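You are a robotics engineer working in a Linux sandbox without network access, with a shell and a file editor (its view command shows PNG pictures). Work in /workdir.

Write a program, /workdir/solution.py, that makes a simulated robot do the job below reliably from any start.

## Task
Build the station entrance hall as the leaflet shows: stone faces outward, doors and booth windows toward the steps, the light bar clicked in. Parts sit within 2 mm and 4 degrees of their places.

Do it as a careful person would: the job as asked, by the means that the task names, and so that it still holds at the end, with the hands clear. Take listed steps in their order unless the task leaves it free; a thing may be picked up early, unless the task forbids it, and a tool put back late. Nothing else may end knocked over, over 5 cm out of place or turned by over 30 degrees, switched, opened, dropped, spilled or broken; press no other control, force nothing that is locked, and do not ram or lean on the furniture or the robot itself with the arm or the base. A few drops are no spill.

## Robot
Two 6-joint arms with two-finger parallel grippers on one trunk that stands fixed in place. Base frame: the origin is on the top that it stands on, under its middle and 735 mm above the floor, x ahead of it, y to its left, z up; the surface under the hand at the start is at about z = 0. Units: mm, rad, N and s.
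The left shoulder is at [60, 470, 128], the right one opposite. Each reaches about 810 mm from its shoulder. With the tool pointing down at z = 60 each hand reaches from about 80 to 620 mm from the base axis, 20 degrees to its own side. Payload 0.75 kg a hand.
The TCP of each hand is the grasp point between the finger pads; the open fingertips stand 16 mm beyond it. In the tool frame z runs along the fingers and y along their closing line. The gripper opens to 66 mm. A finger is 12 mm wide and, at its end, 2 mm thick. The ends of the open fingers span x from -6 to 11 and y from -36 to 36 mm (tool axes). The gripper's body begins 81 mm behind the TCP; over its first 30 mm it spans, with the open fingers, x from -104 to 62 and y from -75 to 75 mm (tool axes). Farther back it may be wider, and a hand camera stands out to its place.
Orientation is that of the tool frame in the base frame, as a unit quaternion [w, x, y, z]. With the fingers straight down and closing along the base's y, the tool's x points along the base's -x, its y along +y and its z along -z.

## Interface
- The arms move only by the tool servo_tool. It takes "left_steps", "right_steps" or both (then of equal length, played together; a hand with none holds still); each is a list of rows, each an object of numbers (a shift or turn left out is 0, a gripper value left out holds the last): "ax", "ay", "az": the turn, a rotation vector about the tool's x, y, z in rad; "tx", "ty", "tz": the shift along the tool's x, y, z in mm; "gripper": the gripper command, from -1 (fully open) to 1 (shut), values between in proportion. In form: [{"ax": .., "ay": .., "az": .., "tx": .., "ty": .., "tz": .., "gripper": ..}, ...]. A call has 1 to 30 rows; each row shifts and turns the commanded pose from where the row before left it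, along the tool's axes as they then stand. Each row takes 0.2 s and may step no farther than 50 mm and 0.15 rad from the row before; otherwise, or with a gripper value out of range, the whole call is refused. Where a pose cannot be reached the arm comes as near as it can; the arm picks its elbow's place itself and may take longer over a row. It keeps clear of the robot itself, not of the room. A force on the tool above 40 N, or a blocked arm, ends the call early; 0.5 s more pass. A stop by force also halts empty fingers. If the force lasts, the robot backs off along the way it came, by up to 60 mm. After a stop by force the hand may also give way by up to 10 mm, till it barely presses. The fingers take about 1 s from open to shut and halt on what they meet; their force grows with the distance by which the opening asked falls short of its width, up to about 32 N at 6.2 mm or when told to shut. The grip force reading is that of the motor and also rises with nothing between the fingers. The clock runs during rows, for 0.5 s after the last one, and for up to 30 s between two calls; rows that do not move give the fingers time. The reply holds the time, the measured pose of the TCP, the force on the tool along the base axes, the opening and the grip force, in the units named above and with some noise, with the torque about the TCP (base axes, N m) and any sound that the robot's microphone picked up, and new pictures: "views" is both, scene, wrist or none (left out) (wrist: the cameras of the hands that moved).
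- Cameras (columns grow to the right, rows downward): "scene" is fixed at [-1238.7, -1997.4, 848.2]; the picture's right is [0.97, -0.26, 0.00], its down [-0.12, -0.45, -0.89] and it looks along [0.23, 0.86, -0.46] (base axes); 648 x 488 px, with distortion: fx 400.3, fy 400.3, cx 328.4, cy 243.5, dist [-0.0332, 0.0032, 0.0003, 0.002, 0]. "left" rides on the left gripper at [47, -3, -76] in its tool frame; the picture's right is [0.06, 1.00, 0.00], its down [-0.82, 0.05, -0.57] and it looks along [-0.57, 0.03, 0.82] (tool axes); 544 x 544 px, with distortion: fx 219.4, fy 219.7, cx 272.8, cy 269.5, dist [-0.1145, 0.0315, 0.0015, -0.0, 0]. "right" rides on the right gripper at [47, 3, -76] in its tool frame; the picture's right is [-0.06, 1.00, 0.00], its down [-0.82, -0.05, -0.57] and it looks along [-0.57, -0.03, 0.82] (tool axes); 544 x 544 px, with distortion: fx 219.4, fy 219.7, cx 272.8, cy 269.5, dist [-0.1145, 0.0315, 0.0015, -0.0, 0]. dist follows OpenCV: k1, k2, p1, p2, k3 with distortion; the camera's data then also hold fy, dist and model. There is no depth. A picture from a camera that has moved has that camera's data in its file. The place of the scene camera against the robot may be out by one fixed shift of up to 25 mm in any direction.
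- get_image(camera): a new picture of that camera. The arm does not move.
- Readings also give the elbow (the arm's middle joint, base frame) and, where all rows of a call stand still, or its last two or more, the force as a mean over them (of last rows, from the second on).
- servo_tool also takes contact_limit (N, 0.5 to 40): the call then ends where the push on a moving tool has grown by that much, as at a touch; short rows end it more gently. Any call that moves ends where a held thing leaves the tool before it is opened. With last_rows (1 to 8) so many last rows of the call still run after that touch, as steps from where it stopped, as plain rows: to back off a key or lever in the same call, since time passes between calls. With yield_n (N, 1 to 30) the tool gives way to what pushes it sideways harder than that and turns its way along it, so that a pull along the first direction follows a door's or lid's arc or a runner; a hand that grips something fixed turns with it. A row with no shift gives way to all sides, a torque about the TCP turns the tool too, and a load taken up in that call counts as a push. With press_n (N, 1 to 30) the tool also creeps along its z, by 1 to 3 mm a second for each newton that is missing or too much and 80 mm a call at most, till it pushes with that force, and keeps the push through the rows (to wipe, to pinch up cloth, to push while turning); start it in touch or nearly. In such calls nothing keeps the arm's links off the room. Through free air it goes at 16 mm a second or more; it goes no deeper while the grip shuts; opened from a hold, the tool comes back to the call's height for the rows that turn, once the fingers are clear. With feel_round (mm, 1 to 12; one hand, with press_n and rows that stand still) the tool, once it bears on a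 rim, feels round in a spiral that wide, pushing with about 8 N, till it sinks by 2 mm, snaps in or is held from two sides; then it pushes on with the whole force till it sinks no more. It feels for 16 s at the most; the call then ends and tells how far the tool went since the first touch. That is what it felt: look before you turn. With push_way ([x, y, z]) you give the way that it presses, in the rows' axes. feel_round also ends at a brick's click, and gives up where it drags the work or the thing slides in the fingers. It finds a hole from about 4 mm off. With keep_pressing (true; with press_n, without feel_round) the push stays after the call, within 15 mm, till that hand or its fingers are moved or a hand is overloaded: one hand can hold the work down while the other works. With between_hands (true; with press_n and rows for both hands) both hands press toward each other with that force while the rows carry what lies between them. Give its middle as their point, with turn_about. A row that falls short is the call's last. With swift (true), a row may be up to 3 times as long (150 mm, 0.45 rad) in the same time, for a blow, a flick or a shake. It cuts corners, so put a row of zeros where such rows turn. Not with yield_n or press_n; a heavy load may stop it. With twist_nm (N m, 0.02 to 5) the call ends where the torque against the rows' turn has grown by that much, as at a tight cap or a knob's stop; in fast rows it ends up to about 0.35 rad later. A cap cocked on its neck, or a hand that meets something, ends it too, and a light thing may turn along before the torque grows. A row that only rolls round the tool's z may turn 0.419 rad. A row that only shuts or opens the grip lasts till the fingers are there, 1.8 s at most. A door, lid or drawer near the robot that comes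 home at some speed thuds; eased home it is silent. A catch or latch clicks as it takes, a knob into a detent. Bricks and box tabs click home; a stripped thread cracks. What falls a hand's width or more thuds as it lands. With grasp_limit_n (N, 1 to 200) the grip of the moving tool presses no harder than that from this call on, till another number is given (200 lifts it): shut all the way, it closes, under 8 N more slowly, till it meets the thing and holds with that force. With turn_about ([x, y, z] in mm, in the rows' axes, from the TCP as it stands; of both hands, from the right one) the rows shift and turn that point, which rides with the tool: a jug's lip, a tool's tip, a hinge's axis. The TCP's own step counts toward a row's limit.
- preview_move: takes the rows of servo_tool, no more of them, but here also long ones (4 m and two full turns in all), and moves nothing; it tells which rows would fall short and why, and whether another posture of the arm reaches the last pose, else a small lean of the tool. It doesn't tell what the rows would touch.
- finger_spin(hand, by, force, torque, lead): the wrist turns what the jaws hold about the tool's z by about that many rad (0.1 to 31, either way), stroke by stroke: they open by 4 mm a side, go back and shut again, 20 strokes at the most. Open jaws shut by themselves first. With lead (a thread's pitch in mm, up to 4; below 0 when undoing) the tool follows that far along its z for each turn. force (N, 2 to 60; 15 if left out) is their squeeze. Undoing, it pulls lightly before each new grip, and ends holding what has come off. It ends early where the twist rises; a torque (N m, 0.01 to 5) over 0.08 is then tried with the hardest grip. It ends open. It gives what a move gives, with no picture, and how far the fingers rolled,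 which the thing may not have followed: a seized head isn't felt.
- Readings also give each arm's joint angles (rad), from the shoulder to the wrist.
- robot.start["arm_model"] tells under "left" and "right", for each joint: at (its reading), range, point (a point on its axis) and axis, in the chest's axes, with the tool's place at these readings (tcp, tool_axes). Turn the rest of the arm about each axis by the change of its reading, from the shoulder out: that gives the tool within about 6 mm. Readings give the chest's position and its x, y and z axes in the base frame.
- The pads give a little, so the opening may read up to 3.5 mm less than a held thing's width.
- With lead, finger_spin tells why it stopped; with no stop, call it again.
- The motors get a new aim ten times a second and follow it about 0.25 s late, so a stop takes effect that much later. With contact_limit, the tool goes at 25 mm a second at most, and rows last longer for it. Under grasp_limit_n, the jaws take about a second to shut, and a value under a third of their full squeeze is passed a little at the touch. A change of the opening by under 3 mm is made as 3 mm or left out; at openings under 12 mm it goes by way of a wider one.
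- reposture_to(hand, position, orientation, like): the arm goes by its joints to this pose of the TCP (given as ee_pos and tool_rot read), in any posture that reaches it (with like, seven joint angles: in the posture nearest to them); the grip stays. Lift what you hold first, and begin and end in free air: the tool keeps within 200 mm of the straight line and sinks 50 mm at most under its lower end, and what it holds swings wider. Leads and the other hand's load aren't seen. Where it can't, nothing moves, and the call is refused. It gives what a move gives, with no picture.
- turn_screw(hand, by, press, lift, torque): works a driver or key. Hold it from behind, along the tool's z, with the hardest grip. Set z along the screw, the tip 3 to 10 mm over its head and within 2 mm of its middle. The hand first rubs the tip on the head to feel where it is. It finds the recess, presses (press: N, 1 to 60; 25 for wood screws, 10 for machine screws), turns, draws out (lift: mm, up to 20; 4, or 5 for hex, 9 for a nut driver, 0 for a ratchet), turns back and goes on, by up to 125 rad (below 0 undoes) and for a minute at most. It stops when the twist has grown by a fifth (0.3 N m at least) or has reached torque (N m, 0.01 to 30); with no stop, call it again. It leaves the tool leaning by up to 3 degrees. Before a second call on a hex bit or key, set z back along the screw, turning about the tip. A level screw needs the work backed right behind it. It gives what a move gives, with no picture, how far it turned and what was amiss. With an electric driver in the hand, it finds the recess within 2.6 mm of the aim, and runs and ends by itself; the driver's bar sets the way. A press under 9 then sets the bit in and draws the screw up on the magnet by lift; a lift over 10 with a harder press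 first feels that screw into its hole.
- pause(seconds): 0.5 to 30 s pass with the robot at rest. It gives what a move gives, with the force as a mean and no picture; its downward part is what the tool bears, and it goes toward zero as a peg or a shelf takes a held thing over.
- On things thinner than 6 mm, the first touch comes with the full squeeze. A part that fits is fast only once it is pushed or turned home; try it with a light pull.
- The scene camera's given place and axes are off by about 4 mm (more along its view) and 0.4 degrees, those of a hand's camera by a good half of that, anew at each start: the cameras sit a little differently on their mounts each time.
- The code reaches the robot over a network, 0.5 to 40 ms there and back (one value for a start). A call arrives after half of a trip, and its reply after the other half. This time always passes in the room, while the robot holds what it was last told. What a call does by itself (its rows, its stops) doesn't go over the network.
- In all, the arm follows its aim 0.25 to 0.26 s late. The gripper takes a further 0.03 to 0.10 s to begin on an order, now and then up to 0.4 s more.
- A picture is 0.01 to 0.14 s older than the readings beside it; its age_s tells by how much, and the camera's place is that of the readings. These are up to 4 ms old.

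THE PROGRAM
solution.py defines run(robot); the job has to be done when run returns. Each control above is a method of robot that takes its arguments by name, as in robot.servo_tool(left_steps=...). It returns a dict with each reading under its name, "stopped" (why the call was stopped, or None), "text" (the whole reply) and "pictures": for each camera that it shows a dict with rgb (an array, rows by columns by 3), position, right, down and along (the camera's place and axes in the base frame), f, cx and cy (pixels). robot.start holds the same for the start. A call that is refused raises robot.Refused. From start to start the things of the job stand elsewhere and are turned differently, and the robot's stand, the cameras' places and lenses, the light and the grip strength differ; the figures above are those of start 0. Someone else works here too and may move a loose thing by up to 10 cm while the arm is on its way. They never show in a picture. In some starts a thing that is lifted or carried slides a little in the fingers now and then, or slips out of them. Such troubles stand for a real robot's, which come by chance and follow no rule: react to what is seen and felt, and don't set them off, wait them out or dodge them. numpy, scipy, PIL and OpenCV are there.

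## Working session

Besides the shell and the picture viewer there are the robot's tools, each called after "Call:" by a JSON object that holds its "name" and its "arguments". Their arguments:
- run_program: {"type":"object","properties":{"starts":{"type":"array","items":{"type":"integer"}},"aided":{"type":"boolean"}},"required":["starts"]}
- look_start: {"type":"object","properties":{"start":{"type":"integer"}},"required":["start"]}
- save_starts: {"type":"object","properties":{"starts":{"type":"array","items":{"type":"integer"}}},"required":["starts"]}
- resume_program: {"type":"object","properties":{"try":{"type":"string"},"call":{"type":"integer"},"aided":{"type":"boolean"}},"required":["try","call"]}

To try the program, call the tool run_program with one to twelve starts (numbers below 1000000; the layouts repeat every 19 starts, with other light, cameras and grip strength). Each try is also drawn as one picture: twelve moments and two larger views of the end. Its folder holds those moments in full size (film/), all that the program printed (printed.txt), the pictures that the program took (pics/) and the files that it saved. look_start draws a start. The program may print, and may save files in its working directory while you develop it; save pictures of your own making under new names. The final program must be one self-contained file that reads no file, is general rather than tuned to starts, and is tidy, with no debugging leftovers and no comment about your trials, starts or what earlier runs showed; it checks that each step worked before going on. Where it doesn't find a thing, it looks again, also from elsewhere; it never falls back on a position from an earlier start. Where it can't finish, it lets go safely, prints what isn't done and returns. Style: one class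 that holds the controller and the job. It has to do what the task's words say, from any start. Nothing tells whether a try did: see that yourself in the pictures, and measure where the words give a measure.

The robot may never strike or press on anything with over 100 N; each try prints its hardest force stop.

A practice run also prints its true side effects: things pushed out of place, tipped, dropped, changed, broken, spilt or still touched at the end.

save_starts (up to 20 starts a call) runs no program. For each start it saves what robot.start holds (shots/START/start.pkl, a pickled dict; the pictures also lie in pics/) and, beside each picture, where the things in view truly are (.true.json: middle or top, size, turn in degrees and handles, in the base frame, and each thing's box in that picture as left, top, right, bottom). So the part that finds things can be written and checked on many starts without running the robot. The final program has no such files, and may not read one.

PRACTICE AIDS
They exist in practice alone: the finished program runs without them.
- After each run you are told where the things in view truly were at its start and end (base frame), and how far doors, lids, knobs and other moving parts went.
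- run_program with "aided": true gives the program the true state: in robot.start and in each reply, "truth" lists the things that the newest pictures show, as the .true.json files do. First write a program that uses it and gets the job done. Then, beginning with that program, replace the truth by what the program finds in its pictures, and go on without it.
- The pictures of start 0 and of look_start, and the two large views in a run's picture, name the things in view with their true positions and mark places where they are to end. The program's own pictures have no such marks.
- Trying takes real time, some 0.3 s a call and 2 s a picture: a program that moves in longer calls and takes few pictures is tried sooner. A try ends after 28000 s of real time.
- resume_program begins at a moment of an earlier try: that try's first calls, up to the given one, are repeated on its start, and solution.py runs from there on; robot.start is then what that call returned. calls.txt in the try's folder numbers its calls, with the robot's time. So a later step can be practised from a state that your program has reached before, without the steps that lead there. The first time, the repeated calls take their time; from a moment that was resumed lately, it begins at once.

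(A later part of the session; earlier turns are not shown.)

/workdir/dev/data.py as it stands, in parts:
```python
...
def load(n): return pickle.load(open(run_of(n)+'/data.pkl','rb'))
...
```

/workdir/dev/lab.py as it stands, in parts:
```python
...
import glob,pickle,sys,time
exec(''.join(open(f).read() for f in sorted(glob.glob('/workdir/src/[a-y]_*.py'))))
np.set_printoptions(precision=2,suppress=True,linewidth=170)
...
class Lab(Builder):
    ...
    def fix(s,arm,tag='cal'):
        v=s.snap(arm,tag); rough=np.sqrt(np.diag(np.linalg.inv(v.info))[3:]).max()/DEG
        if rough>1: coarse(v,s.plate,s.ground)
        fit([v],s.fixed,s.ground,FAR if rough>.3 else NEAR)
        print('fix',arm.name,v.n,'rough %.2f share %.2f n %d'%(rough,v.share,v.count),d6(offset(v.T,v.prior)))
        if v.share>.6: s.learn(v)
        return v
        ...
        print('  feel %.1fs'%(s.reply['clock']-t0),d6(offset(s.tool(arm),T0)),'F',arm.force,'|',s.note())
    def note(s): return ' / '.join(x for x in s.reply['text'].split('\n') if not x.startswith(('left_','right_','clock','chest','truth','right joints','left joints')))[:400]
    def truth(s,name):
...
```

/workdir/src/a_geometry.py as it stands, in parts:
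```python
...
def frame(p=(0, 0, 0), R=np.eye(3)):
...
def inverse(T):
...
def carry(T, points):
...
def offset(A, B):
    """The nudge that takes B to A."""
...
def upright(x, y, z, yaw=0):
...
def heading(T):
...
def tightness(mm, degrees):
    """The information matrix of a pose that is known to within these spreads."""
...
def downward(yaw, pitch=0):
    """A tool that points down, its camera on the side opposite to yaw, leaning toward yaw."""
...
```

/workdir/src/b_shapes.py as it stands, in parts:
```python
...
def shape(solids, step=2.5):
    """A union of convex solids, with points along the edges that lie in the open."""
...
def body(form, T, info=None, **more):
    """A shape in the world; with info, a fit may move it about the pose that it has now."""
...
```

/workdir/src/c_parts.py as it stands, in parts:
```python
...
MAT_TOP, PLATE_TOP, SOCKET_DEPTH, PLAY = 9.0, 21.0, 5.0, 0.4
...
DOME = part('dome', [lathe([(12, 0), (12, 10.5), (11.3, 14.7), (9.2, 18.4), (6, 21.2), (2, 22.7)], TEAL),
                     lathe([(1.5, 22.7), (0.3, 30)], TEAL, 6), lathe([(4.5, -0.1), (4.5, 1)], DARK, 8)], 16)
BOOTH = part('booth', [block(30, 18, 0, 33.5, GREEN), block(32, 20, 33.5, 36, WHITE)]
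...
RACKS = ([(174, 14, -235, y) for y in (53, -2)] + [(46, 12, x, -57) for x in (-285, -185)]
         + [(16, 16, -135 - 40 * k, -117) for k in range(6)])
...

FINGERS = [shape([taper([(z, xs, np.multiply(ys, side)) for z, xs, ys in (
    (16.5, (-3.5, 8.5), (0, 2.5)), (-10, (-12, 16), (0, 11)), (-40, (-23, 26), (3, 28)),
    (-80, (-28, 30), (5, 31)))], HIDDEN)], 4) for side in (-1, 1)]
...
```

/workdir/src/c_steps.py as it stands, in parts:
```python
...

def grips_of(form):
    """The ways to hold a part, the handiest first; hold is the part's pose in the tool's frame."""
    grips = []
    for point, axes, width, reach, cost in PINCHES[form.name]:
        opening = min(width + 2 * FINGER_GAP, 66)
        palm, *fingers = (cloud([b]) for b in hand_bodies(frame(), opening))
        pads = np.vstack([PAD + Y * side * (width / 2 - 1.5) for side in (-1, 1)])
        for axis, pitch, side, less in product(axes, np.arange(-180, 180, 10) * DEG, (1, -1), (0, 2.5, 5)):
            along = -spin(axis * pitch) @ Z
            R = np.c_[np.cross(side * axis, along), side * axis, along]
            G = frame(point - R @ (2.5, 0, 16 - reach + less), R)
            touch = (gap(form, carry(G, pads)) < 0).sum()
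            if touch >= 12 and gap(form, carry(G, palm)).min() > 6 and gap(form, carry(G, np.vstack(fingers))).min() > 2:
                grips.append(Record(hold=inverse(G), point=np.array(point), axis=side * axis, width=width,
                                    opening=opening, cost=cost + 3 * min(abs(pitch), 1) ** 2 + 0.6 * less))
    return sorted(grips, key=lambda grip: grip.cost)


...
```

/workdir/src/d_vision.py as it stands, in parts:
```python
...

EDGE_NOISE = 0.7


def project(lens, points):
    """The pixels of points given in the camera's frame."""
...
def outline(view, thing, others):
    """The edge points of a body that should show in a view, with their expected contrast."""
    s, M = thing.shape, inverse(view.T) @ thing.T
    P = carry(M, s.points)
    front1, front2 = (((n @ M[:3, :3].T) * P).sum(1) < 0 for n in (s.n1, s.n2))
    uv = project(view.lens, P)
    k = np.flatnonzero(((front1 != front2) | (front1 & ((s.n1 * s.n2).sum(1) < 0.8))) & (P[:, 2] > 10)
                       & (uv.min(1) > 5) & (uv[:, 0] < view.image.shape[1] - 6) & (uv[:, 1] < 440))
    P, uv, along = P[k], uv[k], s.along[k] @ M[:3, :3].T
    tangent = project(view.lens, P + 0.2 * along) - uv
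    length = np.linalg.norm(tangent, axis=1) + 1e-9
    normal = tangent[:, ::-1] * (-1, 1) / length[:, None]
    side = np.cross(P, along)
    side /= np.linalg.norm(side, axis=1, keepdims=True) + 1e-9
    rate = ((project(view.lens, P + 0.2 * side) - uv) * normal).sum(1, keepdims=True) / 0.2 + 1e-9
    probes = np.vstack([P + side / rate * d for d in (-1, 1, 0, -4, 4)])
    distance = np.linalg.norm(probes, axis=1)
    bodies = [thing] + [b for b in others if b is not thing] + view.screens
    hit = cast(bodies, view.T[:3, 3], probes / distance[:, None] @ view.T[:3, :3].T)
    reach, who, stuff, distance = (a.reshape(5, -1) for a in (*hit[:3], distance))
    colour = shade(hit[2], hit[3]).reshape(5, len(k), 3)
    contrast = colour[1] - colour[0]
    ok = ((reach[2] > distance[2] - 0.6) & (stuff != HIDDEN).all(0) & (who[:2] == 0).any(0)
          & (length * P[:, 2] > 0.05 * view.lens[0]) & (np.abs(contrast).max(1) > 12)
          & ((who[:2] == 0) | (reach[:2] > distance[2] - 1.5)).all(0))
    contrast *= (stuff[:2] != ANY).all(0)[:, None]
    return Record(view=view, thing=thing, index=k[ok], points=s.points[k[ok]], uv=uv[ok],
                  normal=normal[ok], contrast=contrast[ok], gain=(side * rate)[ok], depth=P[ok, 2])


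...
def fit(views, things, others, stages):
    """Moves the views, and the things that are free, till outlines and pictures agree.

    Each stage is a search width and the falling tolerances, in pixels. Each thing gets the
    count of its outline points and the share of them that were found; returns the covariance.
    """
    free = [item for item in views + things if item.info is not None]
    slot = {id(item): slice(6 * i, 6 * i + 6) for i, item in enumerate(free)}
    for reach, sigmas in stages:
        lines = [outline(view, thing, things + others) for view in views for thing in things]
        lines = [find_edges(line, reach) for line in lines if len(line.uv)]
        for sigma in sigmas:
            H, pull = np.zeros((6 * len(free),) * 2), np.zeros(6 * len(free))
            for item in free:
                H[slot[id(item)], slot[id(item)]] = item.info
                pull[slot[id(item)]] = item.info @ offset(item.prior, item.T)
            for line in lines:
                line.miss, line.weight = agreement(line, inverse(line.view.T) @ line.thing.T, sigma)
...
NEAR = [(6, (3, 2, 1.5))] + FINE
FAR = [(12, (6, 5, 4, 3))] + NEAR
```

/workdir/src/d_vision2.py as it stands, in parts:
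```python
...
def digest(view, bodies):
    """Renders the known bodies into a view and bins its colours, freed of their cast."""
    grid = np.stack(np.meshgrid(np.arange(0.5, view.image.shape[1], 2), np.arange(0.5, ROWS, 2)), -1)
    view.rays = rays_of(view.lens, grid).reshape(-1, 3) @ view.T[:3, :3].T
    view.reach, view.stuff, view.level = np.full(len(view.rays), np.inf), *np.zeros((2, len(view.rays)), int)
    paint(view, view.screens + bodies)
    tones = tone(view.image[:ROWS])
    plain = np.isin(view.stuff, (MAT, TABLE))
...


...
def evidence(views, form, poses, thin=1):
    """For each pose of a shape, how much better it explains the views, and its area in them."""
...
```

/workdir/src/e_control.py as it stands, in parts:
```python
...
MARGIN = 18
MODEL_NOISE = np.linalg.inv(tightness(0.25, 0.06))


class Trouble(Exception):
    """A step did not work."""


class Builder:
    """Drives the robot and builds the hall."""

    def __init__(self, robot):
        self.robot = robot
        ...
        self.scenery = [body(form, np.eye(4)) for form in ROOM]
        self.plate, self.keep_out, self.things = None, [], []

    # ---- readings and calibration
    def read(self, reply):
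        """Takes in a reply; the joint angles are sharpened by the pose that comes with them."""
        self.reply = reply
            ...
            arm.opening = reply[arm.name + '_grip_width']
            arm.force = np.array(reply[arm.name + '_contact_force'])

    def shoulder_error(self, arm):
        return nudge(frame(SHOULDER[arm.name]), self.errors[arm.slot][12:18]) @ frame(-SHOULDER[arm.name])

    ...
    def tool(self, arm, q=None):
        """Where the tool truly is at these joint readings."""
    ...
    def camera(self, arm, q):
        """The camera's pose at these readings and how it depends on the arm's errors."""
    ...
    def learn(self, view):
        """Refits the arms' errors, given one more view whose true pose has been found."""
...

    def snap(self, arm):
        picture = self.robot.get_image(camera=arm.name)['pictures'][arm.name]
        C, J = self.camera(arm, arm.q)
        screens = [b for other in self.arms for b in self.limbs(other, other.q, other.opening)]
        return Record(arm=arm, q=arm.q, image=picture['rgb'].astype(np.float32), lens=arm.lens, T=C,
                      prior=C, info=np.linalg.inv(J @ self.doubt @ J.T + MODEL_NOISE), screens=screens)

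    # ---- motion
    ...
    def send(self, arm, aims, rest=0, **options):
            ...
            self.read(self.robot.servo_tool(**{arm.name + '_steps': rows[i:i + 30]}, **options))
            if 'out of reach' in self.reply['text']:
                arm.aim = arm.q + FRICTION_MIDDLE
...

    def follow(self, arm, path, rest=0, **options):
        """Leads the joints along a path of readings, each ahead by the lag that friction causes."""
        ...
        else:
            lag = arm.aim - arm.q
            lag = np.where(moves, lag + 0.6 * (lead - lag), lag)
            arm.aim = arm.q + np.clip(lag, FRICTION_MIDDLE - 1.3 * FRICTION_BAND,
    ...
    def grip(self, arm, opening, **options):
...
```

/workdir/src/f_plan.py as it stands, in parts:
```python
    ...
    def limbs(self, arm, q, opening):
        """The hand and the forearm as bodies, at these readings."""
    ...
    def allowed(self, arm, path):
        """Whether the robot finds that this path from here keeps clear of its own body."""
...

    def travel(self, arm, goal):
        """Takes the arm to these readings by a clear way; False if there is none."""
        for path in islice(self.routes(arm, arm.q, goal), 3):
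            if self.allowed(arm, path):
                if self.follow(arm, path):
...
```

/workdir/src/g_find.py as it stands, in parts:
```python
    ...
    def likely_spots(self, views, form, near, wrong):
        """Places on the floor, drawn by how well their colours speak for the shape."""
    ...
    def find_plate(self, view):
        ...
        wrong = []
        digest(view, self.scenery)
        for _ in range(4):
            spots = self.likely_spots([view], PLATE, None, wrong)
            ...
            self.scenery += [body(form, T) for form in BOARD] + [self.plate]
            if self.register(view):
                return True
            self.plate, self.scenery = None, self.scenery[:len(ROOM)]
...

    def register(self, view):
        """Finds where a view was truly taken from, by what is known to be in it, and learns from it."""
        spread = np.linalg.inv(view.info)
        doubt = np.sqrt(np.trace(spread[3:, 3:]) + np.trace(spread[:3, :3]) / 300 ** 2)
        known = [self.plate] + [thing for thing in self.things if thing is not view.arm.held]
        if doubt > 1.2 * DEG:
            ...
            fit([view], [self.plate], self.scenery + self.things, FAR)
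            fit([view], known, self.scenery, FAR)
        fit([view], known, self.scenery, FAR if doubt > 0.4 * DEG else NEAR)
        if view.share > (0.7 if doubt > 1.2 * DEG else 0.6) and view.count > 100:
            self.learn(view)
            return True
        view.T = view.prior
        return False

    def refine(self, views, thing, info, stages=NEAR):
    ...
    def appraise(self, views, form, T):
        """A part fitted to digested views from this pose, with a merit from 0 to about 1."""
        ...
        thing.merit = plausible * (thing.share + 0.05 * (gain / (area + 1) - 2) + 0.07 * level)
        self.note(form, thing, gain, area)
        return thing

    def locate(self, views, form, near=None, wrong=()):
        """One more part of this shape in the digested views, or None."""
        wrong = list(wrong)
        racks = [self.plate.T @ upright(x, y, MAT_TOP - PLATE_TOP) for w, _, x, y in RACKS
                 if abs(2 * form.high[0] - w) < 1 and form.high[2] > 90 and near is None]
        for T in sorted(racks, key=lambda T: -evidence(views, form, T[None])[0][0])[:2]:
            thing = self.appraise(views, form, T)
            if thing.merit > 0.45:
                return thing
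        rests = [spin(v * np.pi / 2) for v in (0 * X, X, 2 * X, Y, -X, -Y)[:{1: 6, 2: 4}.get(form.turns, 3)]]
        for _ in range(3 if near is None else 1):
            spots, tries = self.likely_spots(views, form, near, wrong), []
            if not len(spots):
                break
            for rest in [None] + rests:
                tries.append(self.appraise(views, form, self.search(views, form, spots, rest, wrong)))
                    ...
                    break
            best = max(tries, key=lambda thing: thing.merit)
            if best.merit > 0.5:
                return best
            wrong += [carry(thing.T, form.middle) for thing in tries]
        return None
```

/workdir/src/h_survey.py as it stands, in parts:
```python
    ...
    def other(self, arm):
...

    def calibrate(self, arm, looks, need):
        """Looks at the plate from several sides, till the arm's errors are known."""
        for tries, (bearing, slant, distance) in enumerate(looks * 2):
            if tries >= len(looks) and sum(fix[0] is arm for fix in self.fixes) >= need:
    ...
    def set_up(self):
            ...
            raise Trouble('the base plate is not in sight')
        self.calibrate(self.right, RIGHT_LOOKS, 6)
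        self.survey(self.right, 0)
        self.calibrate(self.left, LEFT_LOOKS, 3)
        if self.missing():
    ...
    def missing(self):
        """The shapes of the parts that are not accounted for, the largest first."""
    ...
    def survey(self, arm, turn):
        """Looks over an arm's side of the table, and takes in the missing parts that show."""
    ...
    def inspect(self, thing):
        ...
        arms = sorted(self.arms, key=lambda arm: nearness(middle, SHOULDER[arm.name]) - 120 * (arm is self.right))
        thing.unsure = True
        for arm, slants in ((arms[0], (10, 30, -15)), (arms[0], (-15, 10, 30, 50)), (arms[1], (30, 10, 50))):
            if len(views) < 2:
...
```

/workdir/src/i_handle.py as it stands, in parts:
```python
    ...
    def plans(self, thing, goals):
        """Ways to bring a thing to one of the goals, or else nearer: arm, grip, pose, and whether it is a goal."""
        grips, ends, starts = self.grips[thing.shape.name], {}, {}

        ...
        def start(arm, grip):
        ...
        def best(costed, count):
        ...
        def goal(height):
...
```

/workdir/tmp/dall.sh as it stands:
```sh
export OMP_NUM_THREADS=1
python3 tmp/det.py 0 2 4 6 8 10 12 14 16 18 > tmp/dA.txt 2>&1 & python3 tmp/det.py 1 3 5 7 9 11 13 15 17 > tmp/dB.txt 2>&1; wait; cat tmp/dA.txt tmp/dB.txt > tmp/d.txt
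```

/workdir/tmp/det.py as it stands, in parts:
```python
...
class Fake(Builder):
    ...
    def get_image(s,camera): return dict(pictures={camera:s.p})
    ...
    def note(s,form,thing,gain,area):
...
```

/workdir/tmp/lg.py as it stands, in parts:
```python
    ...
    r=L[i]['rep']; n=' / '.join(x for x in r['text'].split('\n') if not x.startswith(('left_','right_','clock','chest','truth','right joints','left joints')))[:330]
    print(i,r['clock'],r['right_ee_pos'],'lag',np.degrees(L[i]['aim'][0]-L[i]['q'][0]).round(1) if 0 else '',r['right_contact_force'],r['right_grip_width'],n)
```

```bash
cd /workdir && python3 - <<'EOF'
import re
def sub(path, old, new, count=1):
    s=open(path).read()
    assert old in s, (path, old)
    open(path,'w').write(s.replace(old,new,count))
sub('src/c_parts.py',"DARK, 8)], 16)","DARK, 8)], 8)")
sub('src/c_parts.py',"\nFINGERS = [","""MAT_EVERYWHERE = shape([box((0, 900), (-1200, 1200), (0, 1), MAT)], 500)
UNSEEN = shape([box((40, 560), (-750, 900), (0, 125), ANY)], 500)

FINGERS = [""")
sub('src/e_control.py',"""MODEL_NOISE = np.linalg.inv(tightness(0.25, 0.06))
""","""MODEL_NOISE = np.linalg.inv(tightness(0.25, 0.06))
HOMES = {'right': frame((270, -430, 260), downward(0)),
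         'left': frame((250, 400, 260), downward(-40 * DEG, 20 * DEG))}
# Where to look for the plate; bearing, slant and distance of the looks at it; spots and bearings of a survey.
PLATE_LOOKS = ((330, -250), (330, -420), (330, -80), (220, -250))
CALIBRATION_LOOKS = {'right': ((0, 10, 330), (60, 20, 290), (120, 0, 270), (170, -15, 270), (60, -20, 280),
                               (-30, 20, 280), (-80, 0, 260)),
                     'left': ((-65, 35, 390), (-45, 45, 370), (-85, 50, 360))}
SURVEYS = {'right': ((250, -480, 0), (440, -470, -30), (130, -280, 60), (120, -80, 60), (270, -30, 30), (430, -40, 60)),
           'left': ((130, 110, -60), (280, 130, -90), (440, 130, -30), (380, 40, -90))}
""")
sub('src/e_control.py',"""        self.plate, self.keep_out, self.things = None, [], []
""","""        self.plate, self.keep_out, self.things, self.views, self.mirages = None, [], [], [], {}
""")
sub('src/e_control.py',"""            arm.force = np.array(reply[arm.name + '_contact_force'])
""","""            arm.force = np.array(reply[arm.name + '_contact_force'])
            if arm.held is not None:
                arm.held.T = self.tool(arm) @ arm.hold
""")
sub('src/e_control.py',"""    def snap(self, arm):
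        picture = self.robot.get_image(camera=arm.name)['pictures'][arm.name]
        C, J = self.camera(arm, arm.q)
        screens = [b for other in self.arms for b in self.limbs(other, other.q, other.opening)]
        return Record(arm=arm, q=arm.q, image=picture['rgb'].astype(np.float32), lens=arm.lens, T=C,
                      prior=C, info=np.linalg.inv(J @ self.doubt @ J.T + MODEL_NOISE), screens=screens)
""","""    def blank(self, arm, q):
        \"\"\"The view that an arm's camera has at these readings, still without a picture.\"\"\"
        C, J = self.camera(arm, q)
        screens = [b for each in self.arms for b in self.limbs(each, q if each is arm else each.q, each.opening)]
        return Record(arm=arm, q=q, lens=arm.lens, T=C, prior=C, screens=screens,
                      info=np.linalg.inv(J @ self.doubt @ J.T + MODEL_NOISE))

    def snap(self, arm):
        view = self.blank(arm, arm.q)
        view.image = self.robot.get_image(camera=arm.name)['pictures'][arm.name]['rgb'].astype(np.float32)
        return view
""")
sub('src/d_vision.py',"(uv[:, 0] < view.image.shape[1] - 6)","(uv[:, 0] < COLUMNS - 6)")
sub('src/d_vision.py',"EDGE_NOISE = 0.7\n","EDGE_NOISE = 0.7\nCOLUMNS = 544\n")
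s=open('src/d_vision2.py').read().replace("view.image.shape[1]","COLUMNS"); open('src/d_vision2.py','w').write(s)
sub('src/e_control.py',"def follow(self, arm, path, rest=0, **options):","def follow(self, arm, path, rest=0, touching=False, **options):")
sub('src/e_control.py',"""        else:
            lag = arm.aim - arm.q""","""        elif not touching:
            lag = arm.aim - arm.q""")
sub('src/f_plan.py',"""    def travel(self, arm, goal):""","""    def travel(self, arm, goal, then=()):""")
sub('src/f_plan.py',"if self.allowed(arm, path):","if self.allowed(arm, path + list(then)):")
sub('src/g_find.py',"digest(view, self.scenery)\n        for _ in range(4):","digest(view, self.scenery + [body(MAT_EVERYWHERE, frame())])\n        for _ in range(4):")
sub('src/g_find.py',"if self.register(view):\n                return True","if self.align(view) and np.linalg.norm(carry(view.prior @ inverse(view.T), T[:3, 3]) - T[:3, 3]) < 50:\n                self.learn(view)\n                return True\n            view.T = view.prior")
sub('src/g_find.py','''    def register(self, view):
        """Finds where a view was truly taken from, by what is known to be in it, and learns from it."""''','''    def align(self, view):
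        """Finds where a view was truly taken from, by what is known to be in it; False if it can't."""''')
sub('src/g_find.py',"known = [self.plate] + [thing for thing in self.things if thing is not view.arm.held]","known = [self.plate] + [thing for thing in self.things if thing.done or view.arm is self.left]")
sub('src/g_find.py',"""            fit([view], known, self.scenery, FAR)
        fit([view], known, self.scenery, FAR if doubt > 0.4 * DEG else NEAR)
        if view.share > (0.7 if doubt > 1.2 * DEG else 0.6) and view.count > 100:
            self.learn(view)
            return True
        view.T = view.prior
        return False
""","""            fit([view], known, self.scenery + self.things, FAR)
        fit([view], known, self.scenery + self.things, FAR if doubt > 0.4 * DEG else NEAR)
        return view.share > (0.7 if doubt > 1.2 * DEG else 0.6) and view.count > 100

    def register(self, view):
        \"\"\"Learns from a view where it shows enough of what is known.\"\"\"
        if self.align(view):
            self.learn(view)
        else:
            view.T = view.prior
""")
sub('src/d_vision.py',"bodies = [thing] + [b for b in others if b is not thing] + view.screens","bodies = [thing] + [b for b in others if b is not thing] + view.screens")
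sub('src/d_vision.py',"lines = [outline(view, thing, things + others) for view in views for thing in things]","lines = [outline(view, thing, world) for view in views for thing in things]")
sub('src/d_vision.py',"    for reach, sigmas in stages:\n","    world = list({id(b): b for b in things + others}.values())\n    for reach, sigmas in stages:\n")
sub('src/g_find.py',"        self.note(form, thing, gain, area)\n","")
sub('src/g_find.py','''    def locate(self, views, form, near=None, wrong=()):
        """One more part of this shape in the digested views, or None."""
        wrong = list(wrong)
        racks = [self.plate.T @ upright(x, y, MAT_TOP - PLATE_TOP) for w, _, x, y in RACKS
                 if abs(2 * form.high[0] - w) < 1 and form.high[2] > 90 and near is None]
        for T in sorted(racks, key=lambda T: -evidence(views, form, T[None])[0][0])[:2]:
            thing = self.appraise(views, form, T)
            if thing.merit > 0.45:
                return thing
''','''    def locate(self, views, form, guess=None, wrong=()):
        """One more part of this shape in the digested views, near the guessed pose if there is one; or None."""
        wrong, near = list(wrong), None if guess is None else carry(guess, form.middle)
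        racks = [self.plate.T @ upright(x, y, MAT_TOP - PLATE_TOP) for w, _, x, y in RACKS
                 if abs(2 * form.high[0] - w) < 1 and form.high[2] > 90]
        tries = []
        for T in sorted(racks, key=lambda T: -evidence(views, form, T[None])[0][0])[:2] if guess is None else [guess]:
            tries.append(self.appraise(views, form, T))
            if tries[-1].merit > (0.45 if guess is None else 0.65) and max(form.high) > 50:
                return tries[-1]
''')
sub('src/g_find.py',"""            spots, tries = self.likely_spots(views, form, near, wrong), []
            if not len(spots):
                break
            for rest in [None] + rests:""","""            spots = self.likely_spots(views, form, near, wrong)
            for rest in ([None] + rests) * bool(len(spots)):""")
sub('src/g_find.py',"""            best = max(tries, key=lambda thing: thing.merit)
            if best.merit > 0.5:
                return best
""","""            best = max(tries, key=lambda thing: thing.merit, default=None)
            if best is None or best.merit > 0.5:
                return best
""")
sub('src/h_survey.py',"""    def calibrate(self, arm, looks, need):
        \"\"\"Looks at the plate from several sides, till the arm's errors are known.\"\"\"
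""","""    def calibrate(self, arm, need):
        \"\"\"Looks at the plate from several sides, till the arm's errors are known.\"\"\"
        looks = CALIBRATION_LOOKS[arm.name]
""")
sub('src/h_survey.py',"self.calibrate(self.right, RIGHT_LOOKS, 6)","self.calibrate(self.right, 6)")
sub('src/h_survey.py',"self.calibrate(self.left, LEFT_LOOKS, 3)","self.calibrate(self.left, 3)")
sub('src/h_survey.py',"        thing.unsure = True\n","")
sub('src/c_steps.py',"def grips_of(form):","def grips_of(form):")
sub('src/i_handle.py',"grips, ends, starts = self.grips[thing.shape.name], {}, {}","grips, ends, starts = grips_of(thing.shape), {}, {}")
sub('src/c_steps.py',"""    grips = []
    for point""","""    if hasattr(form, 'grips'):
        return form.grips
    grips = []
    for point""")
sub('src/c_steps.py',"    return sorted(grips, key=lambda grip: grip.cost)","    form.grips = sorted(grips, key=lambda grip: grip.cost)\n    return form.grips")
EOF
head -20 runs/016_start0/calls.txt | cut -c1-200; python3 - <<'EOF'
import pickle
TR=pickle.load(open('/workdir/tmp/truth.pkl','rb'))
for t in TR[3][:30]: print({k:v for k,v in t.items() if k!='box'})
EOF
```

```text
1 0.2 s preview_move
2 5.3 s servo_tool
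3 5.4 s preview_move
4 7.1 s servo_tool
5 7.1 s get_image
6 7.2 s preview_move
7 8.7 s servo_tool
8 8.7 s get_image
9 9.3 s preview_move
10 12.0 s servo_tool
11 12.1 s get_image
12 12.4 s preview_move
13 15.1 s servo_tool
14 15.2 s get_image
15 15.5 s preview_move
16 17.6 s servo_tool
17 17.6 s get_image
18 17.9 s preview_move
19 21.1 s servo_tool
20 21.1 s get_image
{'name': 'window wall', 'centre': [405.0, 35.0, 59.0], 'size': [174.0, 14.0, 100.0], 'yaw': -90.0, 'tilt': 0, 'foot_top_z': [9.0, 109.0]}
{'name': 'door wall', 'centre': [350.0, 35.0, 59.0], 'size': [174.0, 14.0, 100.0], 'yaw': -90.0, 'tilt': 0, 'foot_top_z': [9.0, 109.0]}
{'name': 'short side wall', 'centre': [295.0, 85.0, 59.0], 'size': [46.0, 12.0, 100.0], 'yaw': -90.0, 'tilt': 0, 'foot_top_z': [9.0, 109.0]}
{'name': 'double bench', 'centre': [152.0, -70.0, 9.0], 'size': [36.0, 14.0, 17.0], 'yaw': 110.0, 'tilt': 0, 'foot_top_z': [0.0, 17.0]}
{'name': 'short side wall', 'centre': [295.0, -15.0, 59.0], 'size': [46.0, 12.0, 100.0], 'yaw': -90.0, 'tilt': 0, 'foot_top_z': [9.0, 109.0]}
{'name': 'double bench', 'centre': [218.0, -293.0, 18.0], 'size': [36.0, 14.0, 17.0], 'yaw': -105.0, 'tilt': 0, 'foot_top_z': [9.0, 26.0]}
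{'name': 'ticket booth', 'centre': [247.0, -118.0, 27.0], 'size': [32.0, 20.0, 36.0], 'yaw': 96.0, 'tilt': 0, 'foot_top_z': [9.0, 45.0]}
{'name': 'column', 'centre': [235.0, 135.0, 62.0], 'size': [16.0, 16.0, 106.0], 'yaw': -90.0, 'tilt': 0, 'foot_top_z': [9.0, 115.0]}
{'name': 'column', 'centre': [235.0, 95.0, 62.0], 'size': [16.0, 16.0, 106.0], 'yaw': -90.0, 'tilt': 0, 'foot_top_z': [9.0, 115.0]}
{'name': 'column', 'centre': [235.0, 55.0, 62.0], 'size': [16.0, 16.0, 106.0], 'yaw': -90.0, 'tilt': 0, 'foot_top_z': [9.0, 115.0]}
{'name': 'column', 'centre': [235.0, 15.0, 62.0], 'size': [16.0, 16.0, 106.0], 'yaw': -90.0, 'tilt': 0, 'foot_top_z': [9.0, 115.0]}
{'name': 'column', 'centre': [235.0, -25.0, 62.0], 'size': [16.0, 16.0, 106.0], 'yaw': -90.0, 'tilt': 0, 'foot_top_z': [9.0, 115.0]}
{'name': 'column', 'centre': [235.0, -65.0, 62.0], 'size': [16.0, 16.0, 106.0], 'yaw': -90.0, 'tilt': 0, 'foot_top_z': [9.0, 115.0]}
{'name': 'ceiling frame', 'centre': [274.0, -512.0, 20.0], 'size': [187.0, 125.0, 22.0], 'yaw': -88.0, 'tilt': 0, 'foot_top_z': [9.0, 31.0]}
{'name': 'gabled roof', 'centre': [431.0, -429.0, 31.0], 'size': [179.0, 117.0, 44.0], 'yaw': -96.0, 'tilt': 0, 'foot_top_z': [9.0, 53.0]}
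{'name': 'clock turret', 'centre': [150.0, -149.0, 13.0], 'size': [28.0, 28.0, 44.0], 'yaw': -178.0, 'tilt': 87, 'foot_top_z': [-2.0, 29.0]}
{'name': 'dome', 'centre': [152.0, -381.0, 10.0], 'size': [24.0, 24.0, 30.0], 'yaw': -94.0, 'tilt': 105, 'foot_top_z': [-8.0, 28.0]}
{'name': 'light bar', 'centre': [467.0, -118.0, 13.0], 'size': [147.0, 13.0, 8.0], 'yaw': -104.0, 'tilt': 0, 'foot_top_z': [9.0, 17.0]}
{'name': 'stepped podium', 'centre': [343.0, -200.0, 15.0], 'size': [188.0, 144.0, 12.0], 'yaw': -90.0, 'tilt': 0, 'foot_top_z': [9.0, 21.0]}
```

```bash
cd /workdir && cat > dev/harness.py <<'EOF'
"""logging, overlays, truth comparison and checkpoints around src/*"""
import glob,pickle,sys,time,os,io,traceback,resource
os.environ.setdefault('OMP_NUM_THREADS','1'); os.environ.setdefault('OPENBLAS_NUM_THREADS','1')
SRC=os.environ.get('SRC','/workdir/src')
_code=''.join(open(f).read() for f in sorted(glob.glob(SRC+'/[a-y]_*.py')))
_name='/workdir/tmp/all.py'
if os.path.basename(os.getcwd()).count('_start'):
    _name=os.path.abspath('all.py')
open(_name,'w').write(_code)
exec(compile(_code,_name,'exec'))
cv2.setNumThreads(1)
np.set_printoptions(precision=2,suppress=True,linewidth=170)
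def d6(x): return np.r_[x[:3],np.degrees(x[3:])].round(2)
def s6(x): return '[%.1f %.1f %.1f | %.1f %.1f %.1f]'%tuple(d6(x))
def overlay(view,lines,s=3,pad=25,box=None):
    L=[l for l in lines if l.view is view or l.view.image is view.image]
    U=[project(view.lens,carry(inverse(l.view.T)@l.thing.T,l.points)) for l in L]
    if box is None:
        A=np.vstack(U) if U else np.array([[0,0],[544,544]]); box=np.clip(np.r_[A.min(0)-pad,A.max(0)+pad],0,544)
    x0,y0,x1,y1=[int(v) for v in box]
    if x1-x0<8 or y1-y0<8: x0,y0,x1,y1,s=0,0,544,544,1
    s=max(1,min(s,800//max(x1-x0,y1-y0)))
    im=cv2.resize(np.ascontiguousarray(view.image[y0:y1,x0:x1,::-1]).astype(np.uint8),None,fx=s,fy=s,interpolation=cv2.INTER_CUBIC)
    for l,u in zip(L,U):
        for p,w in zip(((u-[x0,y0]+.5)*s-.5).round().astype(int),l.weight):
            cv2.circle(im,(int(p[0]),int(p[1])),1 if s>2 else 0,(0,255,0) if w>.4 else (0,0,255),-1)
    return np.ascontiguousarray(im[::-1,::-1])
NAMES={'bench':'double bench','booth':'ticket booth','side wall':'short side wall','roof':'gabled roof','turret':'clock turret'}
def _shapes():
    out={}
    for k,v in list(globals().items()):
        if k.isupper():
            if isinstance(v,Record) and hasattr(v,'planes'): out[k]=v
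            elif isinstance(v,list):
                for i,w in enumerate(v):
                    if isinstance(w,Record): out['%s.%d'%(k,i)]=w
    return out
SHAPES=_shapes(); IDS={}
for k,v in SHAPES.items(): IDS.setdefault(id(v),k)
class Pk(pickle.Pickler):
    def persistent_id(s,o): return IDS.get(id(o)) if isinstance(o,Record) else None
class Upk(pickle.Unpickler):
    def persistent_load(s,k): return SHAPES[k]
def save(o,f):
    with open(f,'wb') as h: Pk(h).dump(o)
def restore(f): return Upk(open(f,'rb')).load()
def note(r): return ' / '.join(x for x in r['text'].split('\n') if not x.startswith(('left_','right_','clock','chest','truth','right joints','left joints','left:','right:')))[:300]
class Proxy:
    def __init__(s,robot,n=0): s.robot=robot; s.n=n; s.start=robot.start; s.Refused=robot.Refused; s.truth={}; s.log=[]; s.clock=robot.start.get('clock',0); s.last=[]
    def __getattr__(s,k):
        f=getattr(s.robot,k)
        def call(**kw):
            s.n+=1
            try: r=f(**kw)
            except s.robot.Refused as e: print('  REFUSED',k,str(e)[:200]); raise
            s.clock=r.get('clock',s.clock)
            if r.get('truth'): s.last=r['truth']
            s.log.append((s.n,k,{a:(b if not a.endswith('steps') else len(b)) for a,b in kw.items()},{a:b for a,b in r.items() if a!='pictures'}))
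            if k=='servo_tool':
                t=note(r)
                if r['stopped'] or 'heard' in t or 'sound' in t or 'out of reach' in t: print('   #%d STOP/NOTE'%s.n,r['stopped'],'|',t)
            return r
        return call
_fit=fit; LAST=[]
def fit(views,things,others,stages):
    lines=_fit(views,things,others,stages); LAST[:]=[views,things,lines]; return lines
class Dev(Builder):
    verbose=1
    def __init__(s,robot,resume=None):
        super().__init__(Proxy(robot,resume[1] if resume else 0)); os.makedirs('o',exist_ok=True); s.t0=time.time()
        if resume:
            state=restore('/workdir/runs/%s/ck_%d.pkl'%resume); vars(s).update(state); s.read(robot.start) if 'right_ee_pos' in robot.start else None
    def say(s,*a): print('#%d %.0fs c%.0f'%(s.robot.n,s.robot.clock,time.process_time()),*a)
    def checkpoint(s):
        st={k:v for k,v in vars(s).items() if k not in('robot','reply','views','t0')}; st['views']=[]
        save(st,'ck_%d.pkl'%s.robot.n)
    def true_plate(s):
        n=int(os.getcwd().split('start')[-1])%19
        return upright(352,-200-100*(n in(13,14,15)),21,-90*DEG)
    def versus(s,thing):
        T=s.true_plate()@inverse(s.plate.T)@thing.T; form=thing.shape; c=carry(T,form.middle)
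        C=[t for t in s.robot.last if t['name']==NAMES.get(form.name,form.name)]; tilt=np.degrees(np.arccos(np.clip(T[2,2],-1,1)))
        at='at (%.1f %.1f %.1f) yaw %.1f tilt %.1f'%(*c,heading(T)/DEG,tilt)
        if not C: return at
        t=min(C,key=lambda t:np.linalg.norm(t['centre']-c)); m=360/form.turns if form is not DOME else 1e-3; dy=(heading(T)/DEG-t['yaw']+m/2)%m-m/2
        bad=np.linalg.norm(c-t['centre'])>4 or (abs(dy)>6 and t['tilt']<40) or abs(tilt-t['tilt'])>8
        return at+' truth %s %.0f %d'%(np.array(t['centre']),t['yaw'],t['tilt'])+' BAD'*bool(bad)
    def pics(s,tag,thing):
        views,things,lines=LAST
        for v in views:
            u=project(v.lens,carry(inverse(v.T)@thing.T,thing.shape.box)); b=np.clip(np.r_[u.min(0)-40,u.max(0)+40],0,544)
            cv2.imwrite('o/%04d_%s_%s.jpg'%(s.robot.n,tag,v.arm.name[0]),overlay(v,lines,3,box=b),[1,90])
    def set_up(s):
        super().set_up(); s.say('set up; missing',[f.name for f in s.missing()])
        for t in s.things: print('    %-13s merit %.2f share %.2f'%(t.shape.name,t.merit,t.share),s.versus(t))
        sd=np.sqrt(np.diag(s.doubt))
        for a in s.arms: print('   ',a.name,'joints',np.degrees(s.errors[a.slot][:6]),'base',s6(s.errors[a.slot][12:18]),'eye',s6(s.errors[a.slot][18:]),'sd',s6(sd[a.slot][18:]))
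    def register(s,v):
        n=len(s.fixes); super().register(v)
        if s.verbose>1: s.say('register',v.arm.name,len(s.fixes)>n,'share %.2f n %d'%(v.share,v.count),s6(offset(v.T,v.prior)))
    def install(s,step):
        s.checkpoint(); s.say('=== step',[t is step for t in STEPS].index(True),step.form.name); ok=super().install(step); return ok
    def inspect(s,thing):
        f=super().inspect(thing); s.say('inspect',thing.shape.name,'NONE' if f is None else 'merit %.2f share %.2f '%(f.merit,f.share)+s.versus(f)); return f
    def refine(s,views,thing,info,stages=NEAR):
        T=thing.T; super().refine(views,thing,info,stages)
        if getattr(s,'taking',0): s.say('  refine share %.2f n %d'%(thing.share,thing.count),s6(offset(thing.T,T))); s.pics('take',thing)
    def take(s,arm,thing,grip):
        G=thing.T@inverse(grip.hold); s.say('take',arm.name,thing.shape.name,'point',grip.point,'axis',grip.axis,'cost %.1f'%grip.cost,'tool z',G[:3,2],'x',G[:3,0]); s.taking=1
        try: ok=super().take(arm,thing,grip)
        finally: s.taking=0
        s.say('  taken' if ok else '  no way','opening %.1f'%arm.opening, s6(offset(arm.hold,grip.hold)) if ok else ''); return ok
    def gauge(s,thing,arms,info,base=None):
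        T=thing.T; ok=super().gauge(thing,arms,info,base); views=LAST[0]
        s.say('  gauge share %.2f n %d'%(thing.share,thing.count),'change',s6(offset(thing.T,T)),'sd',s6(np.sqrt(np.diag(thing.spread))),'cams',*['%.1f'%np.linalg.norm(offset(v.T,v.prior)[:3]) for v in views])
        print('          ',s.versus(thing),*(['goal',s6(offset(thing.T,s.goal))] if getattr(s,'goal',None) is not None else []))
        s.pics('gauge',thing); return ok
    def seat(s,step,base,turn):
        s.goal=base.T@turn; s.checkpoint()
        try: return super().seat(step,base,turn)
        finally: s.goal=None
    def bring(s,arm,T,step=10,**o):
        r=super().bring(arm,T,step,**o)
        if getattr(s,'goal',None) is not None: s.say('  bring to %.1f ->'%(T[2,3]-s.goal[2,3]),s6(offset(arm.held.T,s.goal)),'F',arm.force)
        return r
    def set_down(s,arm,T):
        s.say('set down at',T[:3,3].round(),'up',T[2,:3].round(1)); return super().set_down(arm,T)
def main(robot,job,cls=None,resume=None):
    out=sys.stdout; sys.stdout=open('log.txt','w',buffering=1); b=None
    try:
        b=(cls or Dev)(robot,resume); job(b)
    except BaseException: traceback.print_exc(file=sys.stdout); print(traceback.format_exc()[-400:],file=out)
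    finally:
        if b is not None:
            b.say('END wall %.0f rss %d MB'%(time.time()-b.t0,resource.getrusage(0).ru_maxrss/1024)); pickle.dump(b.robot.log,open('calls.pkl','wb'))
        sys.stdout=out
EOF
cat > solution.py <<'EOF'
import sys; sys.path.insert(0,'/workdir/dev')
from harness import *
def job(b):
    b.verbose=2
    b.set_up()
    for step in STEPS[:5]:
        if not b.install(step): break
def run(robot): main(robot,job)
EOF
OMP_NUM_THREADS=1 python3 -c "
import sys,time; t=time.time(); sys.path.insert(0,'dev')
from harness import *
print(time.time()-t)
for f in (BENCH,BOOTH,WINDOW_WALL,SIDE_WALL,COLUMN,FRAME,BAR,ROOF,TURRET,DOME):
    t=time.time(); g=grips_of(f); print(f.name,len(g),sum(x.cost<4 for x in g),'%.1f'%(time.time()-t))
"
(for i in $(seq 1 100); do sleep 5; ps -eo pid,rss,pcpu,cmd --sort=-rss | head -4 | cut -c1-150; done > tmp/ps.txt 2>&1 &) 
```

```text
0.7635354995727539
bench 432 108 0.2
booth 864 264 0.4
window wall 68 56 0.2
side wall 376 88 0.2
column 776 184 0.5
ceiling frame 8 8 0.2
light bar 208 100 0.2
roof 146 104 0.2
turret 768 416 0.6
dome 864 432 0.5
```

Call:
{"name": "run_program", "arguments": {"starts": [10], "aided": true}}

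```text
start 10: the program ran to its end; ended at 1715 s after 885 calls; force stops 0; side effects: none; picture: runs/018_start10/film.png
truly, at the start (base frame, mm): window wall middle [405.0, 35.0, 59.0], turned -90.0 degrees; door wall middle [350.0, 35.0, 59.0], turned -90.0 degrees; short side wall middle [295.0, 85.0, 59.0], turned -90.0 degrees; double bench middle [151.0, -40.0, 9.0], turned 2.0 degrees; short side wall middle [295.0, -15.0, 59.0], turned -90.0 degrees; double bench middle [115.0, -336.0, 9.0], turned -47.0 degrees; ticket booth middle [117.0, 28.0, 18.0], turned -178.0 degrees; column middle [235.0, 135.0, 62.0], turned -90.0 degrees; column middle [235.0, 95.0, 62.0], turned -90.0 degrees; column middle [235.0, 55.0, 62.0], turned -90.0 degrees; column middle [235.0, 15.0, 62.0], turned -90.0 degrees; column middle [235.0, -25.0, 62.0], turned -90.0 degrees; column middle [235.0, -65.0, 62.0], turned -90.0 degrees; ceiling frame middle [275.0, -435.0, 20.0], turned -90.0 degrees; gabled roof middle [430.0, -450.0, 31.0], turned -90.0 degrees; clock turret middle [474.0, -186.0, 31.0], turned -12.0 degrees
truly, at the end (base frame, mm): window wall middle [405.0, 35.0, 59.0], turned -90.0 degrees; door wall middle [350.0, 35.0, 59.0], turned -90.0 degrees; short side wall middle [295.0, 85.0, 59.0], turned -90.0 degrees; double bench middle [151.0, -40.0, 9.0], turned 2.0 degrees; short side wall middle [295.0, -15.0, 59.0], turned -90.0 degrees; double bench middle [115.0, -336.0, 9.0], turned -47.0 degrees; ticket booth middle [117.0, 28.0, 18.0], turned -178.0 degrees; column middle [235.0, 135.0, 62.0], turned -90.0 degrees; column middle [235.0, 95.0, 62.0], turned -90.0 degrees; column middle [235.0, 55.0, 62.0], turned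 -90.0 degrees; column middle [235.0, 15.0, 62.0], turned -90.0 degrees; column middle [235.0, -25.0, 62.0], turned -90.0 degrees; column middle [235.0, -65.0, 62.0], turned -90.0 degrees; ceiling frame middle [275.0, -435.0, 20.0], turned -90.0 degrees; gabled roof middle [430.0, -450.0, 31.0], turned -90.0 degrees; clock turret middle [474.0, -186.0, 31.0], turned -12.0 degrees
```

```bash
cd /workdir && head -90 runs/018_start10/log.txt | cut -c1-220; tail -3 runs/018_start10/log.txt; head -12 tmp/ps.txt
```

```text
#8 10s c2 register right True share 0.88 n 1180 [-8.1 3.2 -0.8 | -0.4 -1.4 0.4]
#11 13s c3 register right True share 0.90 n 1192 [-1.3 -0.2 -0.3 | -0.7 -0.6 -0.1]
#14 16s c3 register right True share 0.91 n 1130 [0.6 -3.6 1.4 | 0.4 -0.2 0.1]
#17 18s c3 register right True share 0.90 n 1061 [-0.8 -0.6 -0.7 | 0.0 -0.3 -0.1]
#20 22s c4 register right True share 0.91 n 1131 [0.4 0.2 0.6 | -0.0 -0.0 -0.0]
#23 26s c4 register right True share 0.88 n 1094 [-0.7 1.1 -0.8 | -0.3 -0.2 -0.0]
#26 29s c4 register right True share 0.90 n 1054 [-0.5 0.5 -0.3 | -0.1 -0.0 0.0]
#29 34s c4 register right True share 0.86 n 569 [-4.5 0.1 0.8 | -0.3 -0.0 -0.1]
#34 37s c5 register right False share 0.84 n 44 [0.0 0.0 0.0 | -0.0 -0.0 0.0]
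#37 41s c5 register right True share 0.86 n 533 [-1.1 -1.1 0.4 | 0.1 -0.1 -0.1]
#40 44s c5 register right True share 0.90 n 863 [1.1 -0.1 1.0 | 0.0 0.2 0.0]
#43 47s c5 register right True share 0.88 n 1028 [0.5 1.5 1.4 | -0.1 0.1 0.1]
#46 50s c5 register right True share 0.90 n 213 [0.5 0.1 0.2 | 0.0 -0.1 -0.1]
#51 89s c38 register left True share 0.80 n 3072 [4.5 -1.6 6.1 | -2.7 2.2 1.1]
#54 93s c40 register left True share 0.82 n 3740 [-1.2 1.2 -0.3 | 0.1 0.0 -0.5]
#57 100s c41 register left True share 0.81 n 3439 [0.8 -0.4 0.3 | -0.1 0.1 -0.0]
#60 104s c43 register left True share 0.84 n 3961 [-0.6 0.0 -4.1 | -0.1 0.0 0.0]
#63 107s c43 register left True share 0.81 n 4123 [0.3 -0.5 -0.2 | 0.0 0.1 -0.0]
#66 110s c44 register left True share 0.77 n 1349 [0.9 -0.1 -1.1 | 0.2 -0.1 0.0]
#69 114s c45 register left True share 0.81 n 4711 [0.3 -1.2 0.6 | 0.0 0.1 0.2]
#69 114s c53 set up; missing []
    roof          merit 1.01 share 0.85 at (430.9 -451.6 30.0) yaw -90.1 tilt 0.0 truth [ 430. -450.   31.] -90 0
    window wall   merit 0.85 share 0.78 at (405.0 36.2 59.4) yaw -89.9 tilt 0.0 truth [405.  35.  59.] -90 0
    door wall     merit 0.83 share 0.72 at (350.0 36.6 59.4) yaw -89.8 tilt 0.0 truth [350.  35.  59.] -90 0
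    ceiling frame merit 1.04 share 0.88 at (274.7 -436.2 19.4) yaw -89.9 tilt 0.0 truth [ 275. -435.   20.] -90 0
    side wall     merit 0.85 share 0.81 at (294.2 -14.0 59.4) yaw -89.6 tilt 0.0 truth [295. -15.  59.] -90 0
    side wall     merit 0.77 share 0.78 at (294.1 86.0 59.1) yaw -89.6 tilt 0.0 truth [295.  85.  59.] -90 0
    turret        merit 0.88 share 0.75 at (474.4 -185.9 31.9) yaw -102.1 tilt 0.0 truth [ 474. -186.   31.] -12 0
    booth         merit 0.89 share 0.70 at (114.8 29.7 18.3) yaw -177.4 tilt 0.0 truth [117.  28.  18.] -178 0
    column        merit 0.72 share 0.72 at (234.3 -24.4 61.8) yaw -87.4 tilt 0.0 truth [235. -25.  62.] -90 0
    column        merit 0.75 share 0.70 at (234.3 15.9 61.7) yaw -88.7 tilt 0.0 truth [235.  15.  62.] -90 0
    column        merit 0.74 share 0.63 at (234.2 55.9 61.8) yaw -88.0 tilt 0.0 truth [235.  55.  62.] -90 0
    column        merit 0.76 share 0.00 at (234.2 -64.3 61.6) yaw -88.9 tilt 0.0 truth [235. -65.  62.] -90 0
    column        merit 0.71 share 0.57 at (234.4 95.8 62.0) yaw -91.2 tilt 0.0 truth [235.  95.  62.] -90 0
    column        merit 0.74 share 0.71 at (234.4 136.2 61.3) yaw -94.2 tilt 0.0 truth [235. 135.  62.] -90 0
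    bench         merit 0.72 share 0.72 at (149.7 -38.7 8.4) yaw -178.3 tilt 0.0 truth [151. -40.   9.] 2 0
    bench         merit 0.85 share 0.00 at (113.1 -336.9 7.5) yaw -47.4 tilt 0.0 truth [151. -40.   9.] 2 0 BAD
    dome          merit 0.78 share 0.61 at (477.8 -255.4 22.3) yaw 10.5 tilt 0.0 truth [ 477. -255.   24.] 31 0
    light bar     merit 0.85 share 0.83 at (126.4 -170.2 4.2) yaw -96.4 tilt 0.0
    right joints [-0.53  1.03  0.28  1.02 -0.53 -2.66] base [-12.0 4.0 2.0 | 0.2 -0.1 -2.8] eye [2.3 2.6 -1.9 | 0.1 0.1 -0.1] sd [0.3 0.3 0.9 | 0.0 0.1 0.3]
    left joints [ 0.55  0.79  1.92 -2.14 -1.99 -1.54] base [34.6 8.6 3.3 | -0.5 -0.1 -2.8] eye [-2.2 0.7 0.3 | -0.0 -0.0 -0.0] sd [0.3 0.4 0.3 | 0.0 0.1 0.3]
#69 114s c53 === step 0 bench
#71 129s c53 inspect bench NONE
#71 129s c53 inspect bench NONE
#74 131s c53 register right True share 0.86 n 384 [-0.6 0.1 0.0 | 0.0 -0.0 -0.1]
#77 134s c53 register right False share 0.81 n 44 [0.0 0.0 0.0 | 0.0 0.0 0.0]
#80 138s c54 register right True share 0.86 n 498 [-0.6 -0.7 0.1 | 0.0 -0.1 -0.1]
#83 141s c54 register right True share 0.90 n 854 [0.4 -0.0 0.3 | 0.0 0.1 0.0]
#86 144s c54 register right True share 0.88 n 1008 [0.3 1.3 0.9 | -0.0 0.1 0.0]
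#89 147s c54 register right True share 0.90 n 196 [0.5 0.4 0.0 | 0.0 -0.1 0.0]
#94 166s c66 register left True share 0.85 n 3994 [-0.2 0.5 0.2 | -0.1 0.1 0.0]
#97 169s c67 register left True share 0.82 n 4237 [0.5 0.1 0.4 | 0.0 0.2 -0.0]
#100 172s c67 register left True share 0.79 n 1356 [0.2 0.1 -0.4 | 0.1 -0.1 0.0]
#103 176s c68 register left True share 0.80 n 4664 [0.0 -0.2 -0.2 | 0.1 0.1 0.1]
#105 196s c81 inspect bench NONE
#108 198s c81 register right True share 0.84 n 1056 [0.7 -1.5 0.0 | 0.2 0.1 -0.1]
#111 201s c81 register right True share 0.90 n 980 [-0.1 0.1 1.2 | -0.0 -0.3 -0.0]
#114 205s c82 register right True share 0.90 n 997 [-0.1 -1.1 0.2 | 0.1 0.1 -0.1]
#117 208s c82 register right True share 0.84 n 122 [-0.1 0.1 -0.1 | 0.0 0.0 0.0]
#120 211s c82 register right True share 0.86 n 473 [-0.1 0.2 0.8 | 0.1 -0.0 0.0]
#123 213s c82 register right True share 0.85 n 456 [0.8 0.0 0.5 | 0.1 -0.1 -0.0]
#125 227s c91 inspect bench NONE
#125 227s c91 inspect bench NONE
#128 232s c92 register left True share 0.84 n 2134 [-0.8 0.6 -0.3 | -0.1 0.1 0.1]
#131 234s c93 register left True share 0.80 n 2421 [0.7 0.2 0.9 | 0.1 0.2 -0.0]
#134 238s c93 register left True share 0.69 n 569 [0.4 0.6 -0.6 | -0.1 -0.1 -0.2]
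#137 240s c94 register left True share 0.72 n 1941 [0.3 -0.9 0.3 | 0.1 0.2 0.2]
#139 258s c104 inspect bench NONE
#142 261s c104 register right True share 0.86 n 246 [-1.0 0.2 -0.1 | -0.1 -0.1 0.2]
#145 263s c104 register right False share 0.00 n 0 [0.0 0.0 0.0 | -0.0 0.0 -0.0]
#148 267s c105 register right True share 0.89 n 1043 [0.2 -0.5 -0.2 | 0.1 -0.1 -0.1]
#151 270s c105 register right True share 0.89 n 726 [0.0 0.3 0.1 | 0.0 -0.0 0.1]
#154 273s c105 register right True share 0.86 n 693 [0.0 0.7 0.5 | 0.1 -0.0 0.1]
#157 275s c106 register right True share 0.88 n 641 [-0.0 0.9 0.6 | 0.1 -0.1 -0.1]
#159 292s c119 inspect bench NONE
#162 297s c119 register left True share 0.79 n 1488 [-0.7 0.1 -0.4 | -0.1 -0.0 -0.0]
#165 300s c120 register left True share 0.71 n 2118 [0.3 0.6 -0.6 | -0.2 0.0 -0.0]
#168 303s c121 register left True share 0.81 n 3213 [0.2 -0.0 0.3 | 0.1 -0.1 0.1]
#171 307s c122 register left True share 0.75 n 2454 [-0.7 0.1 -0.4 | -0.1 -0.1 0.1]
Trying again: the bench is not in sight.
#176 330s c137 register right True share 0.87 n 439 [-0.5 -0.0 0.1 | -0.0 -0.0 -0.1]
#179 333s c137 register right False share 0.83 n 54 [0.0 0.0 0.0 | -0.0 -0.0 -0.0]
#182 337s c138 register right True share 0.86 n 549 [-0.3 -0.5 0.2 | -0.0 -0.1 -0.1]
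#185 340s c138 register right True share 0.90 n 853 [0.4 -0.1 0.1 | -0.0 0.0 0.0]
#188 343s c138 register right True share 0.88 n 1038 [0.1 1.0 0.5 | -0.0 0.1 0.1]
#191 346s c138 register right True share 0.90 n 190 [0.1 0.3 -0.2 | 0.0 -0.0 0.0]
#196 364s c149 register left True share 0.85 n 4006 [-0.3 0.2 0.1 | -0.1 0.1 -0.0]
#199 367s c150 register left True share 0.82 n 4241 [0.4 0.3 0.2 | 0.1 0.1 -0.0]
#202 371s c150 register left True share 0.78 n 1286 [0.1 -0.3 -0.5 | 0.1 -0.1 -0.0]
#205 375s c151 register left True share 0.80 n 4627 [0.2 -0.1 -0.0 | 0.0 0.0 0.2]
#885 1715s c721 register left True share 0.74 n 2153 [-0.1 0.1 -0.6 | -0.1 -0.1 0.1]
Trying again: the bench is not in sight.
#885 1715s c736 END wall 1822 rss 346 MB
  PID   RSS %CPU CMD
    1 13684  0.2 /process_api --firecracker-init --addr 0.0.0.0:2024 --max-ws-buffer-size 32768 --block-local-connections --log-vsock-port 5002 --cont
  449  5124  0.0 bash /dev/fd/3
  PID   RSS %CPU CMD
    1 13684  0.2 /process_api --firecracker-init --addr 0.0.0.0:2024 --max-ws-buffer-size 32768 --block-local-connections --log-vsock-port 5002 --cont
  449  5124  0.0 bash /dev/fd/3
  PID   RSS %CPU CMD
    1 13372  0.2 /process_api --firecracker-init --addr 0.0.0.0:2024 --max-ws-buffer-size 32768 --block-local-connections --log-vsock-port 5002 --cont
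  449  5124  0.0 bash /dev/fd/3
```

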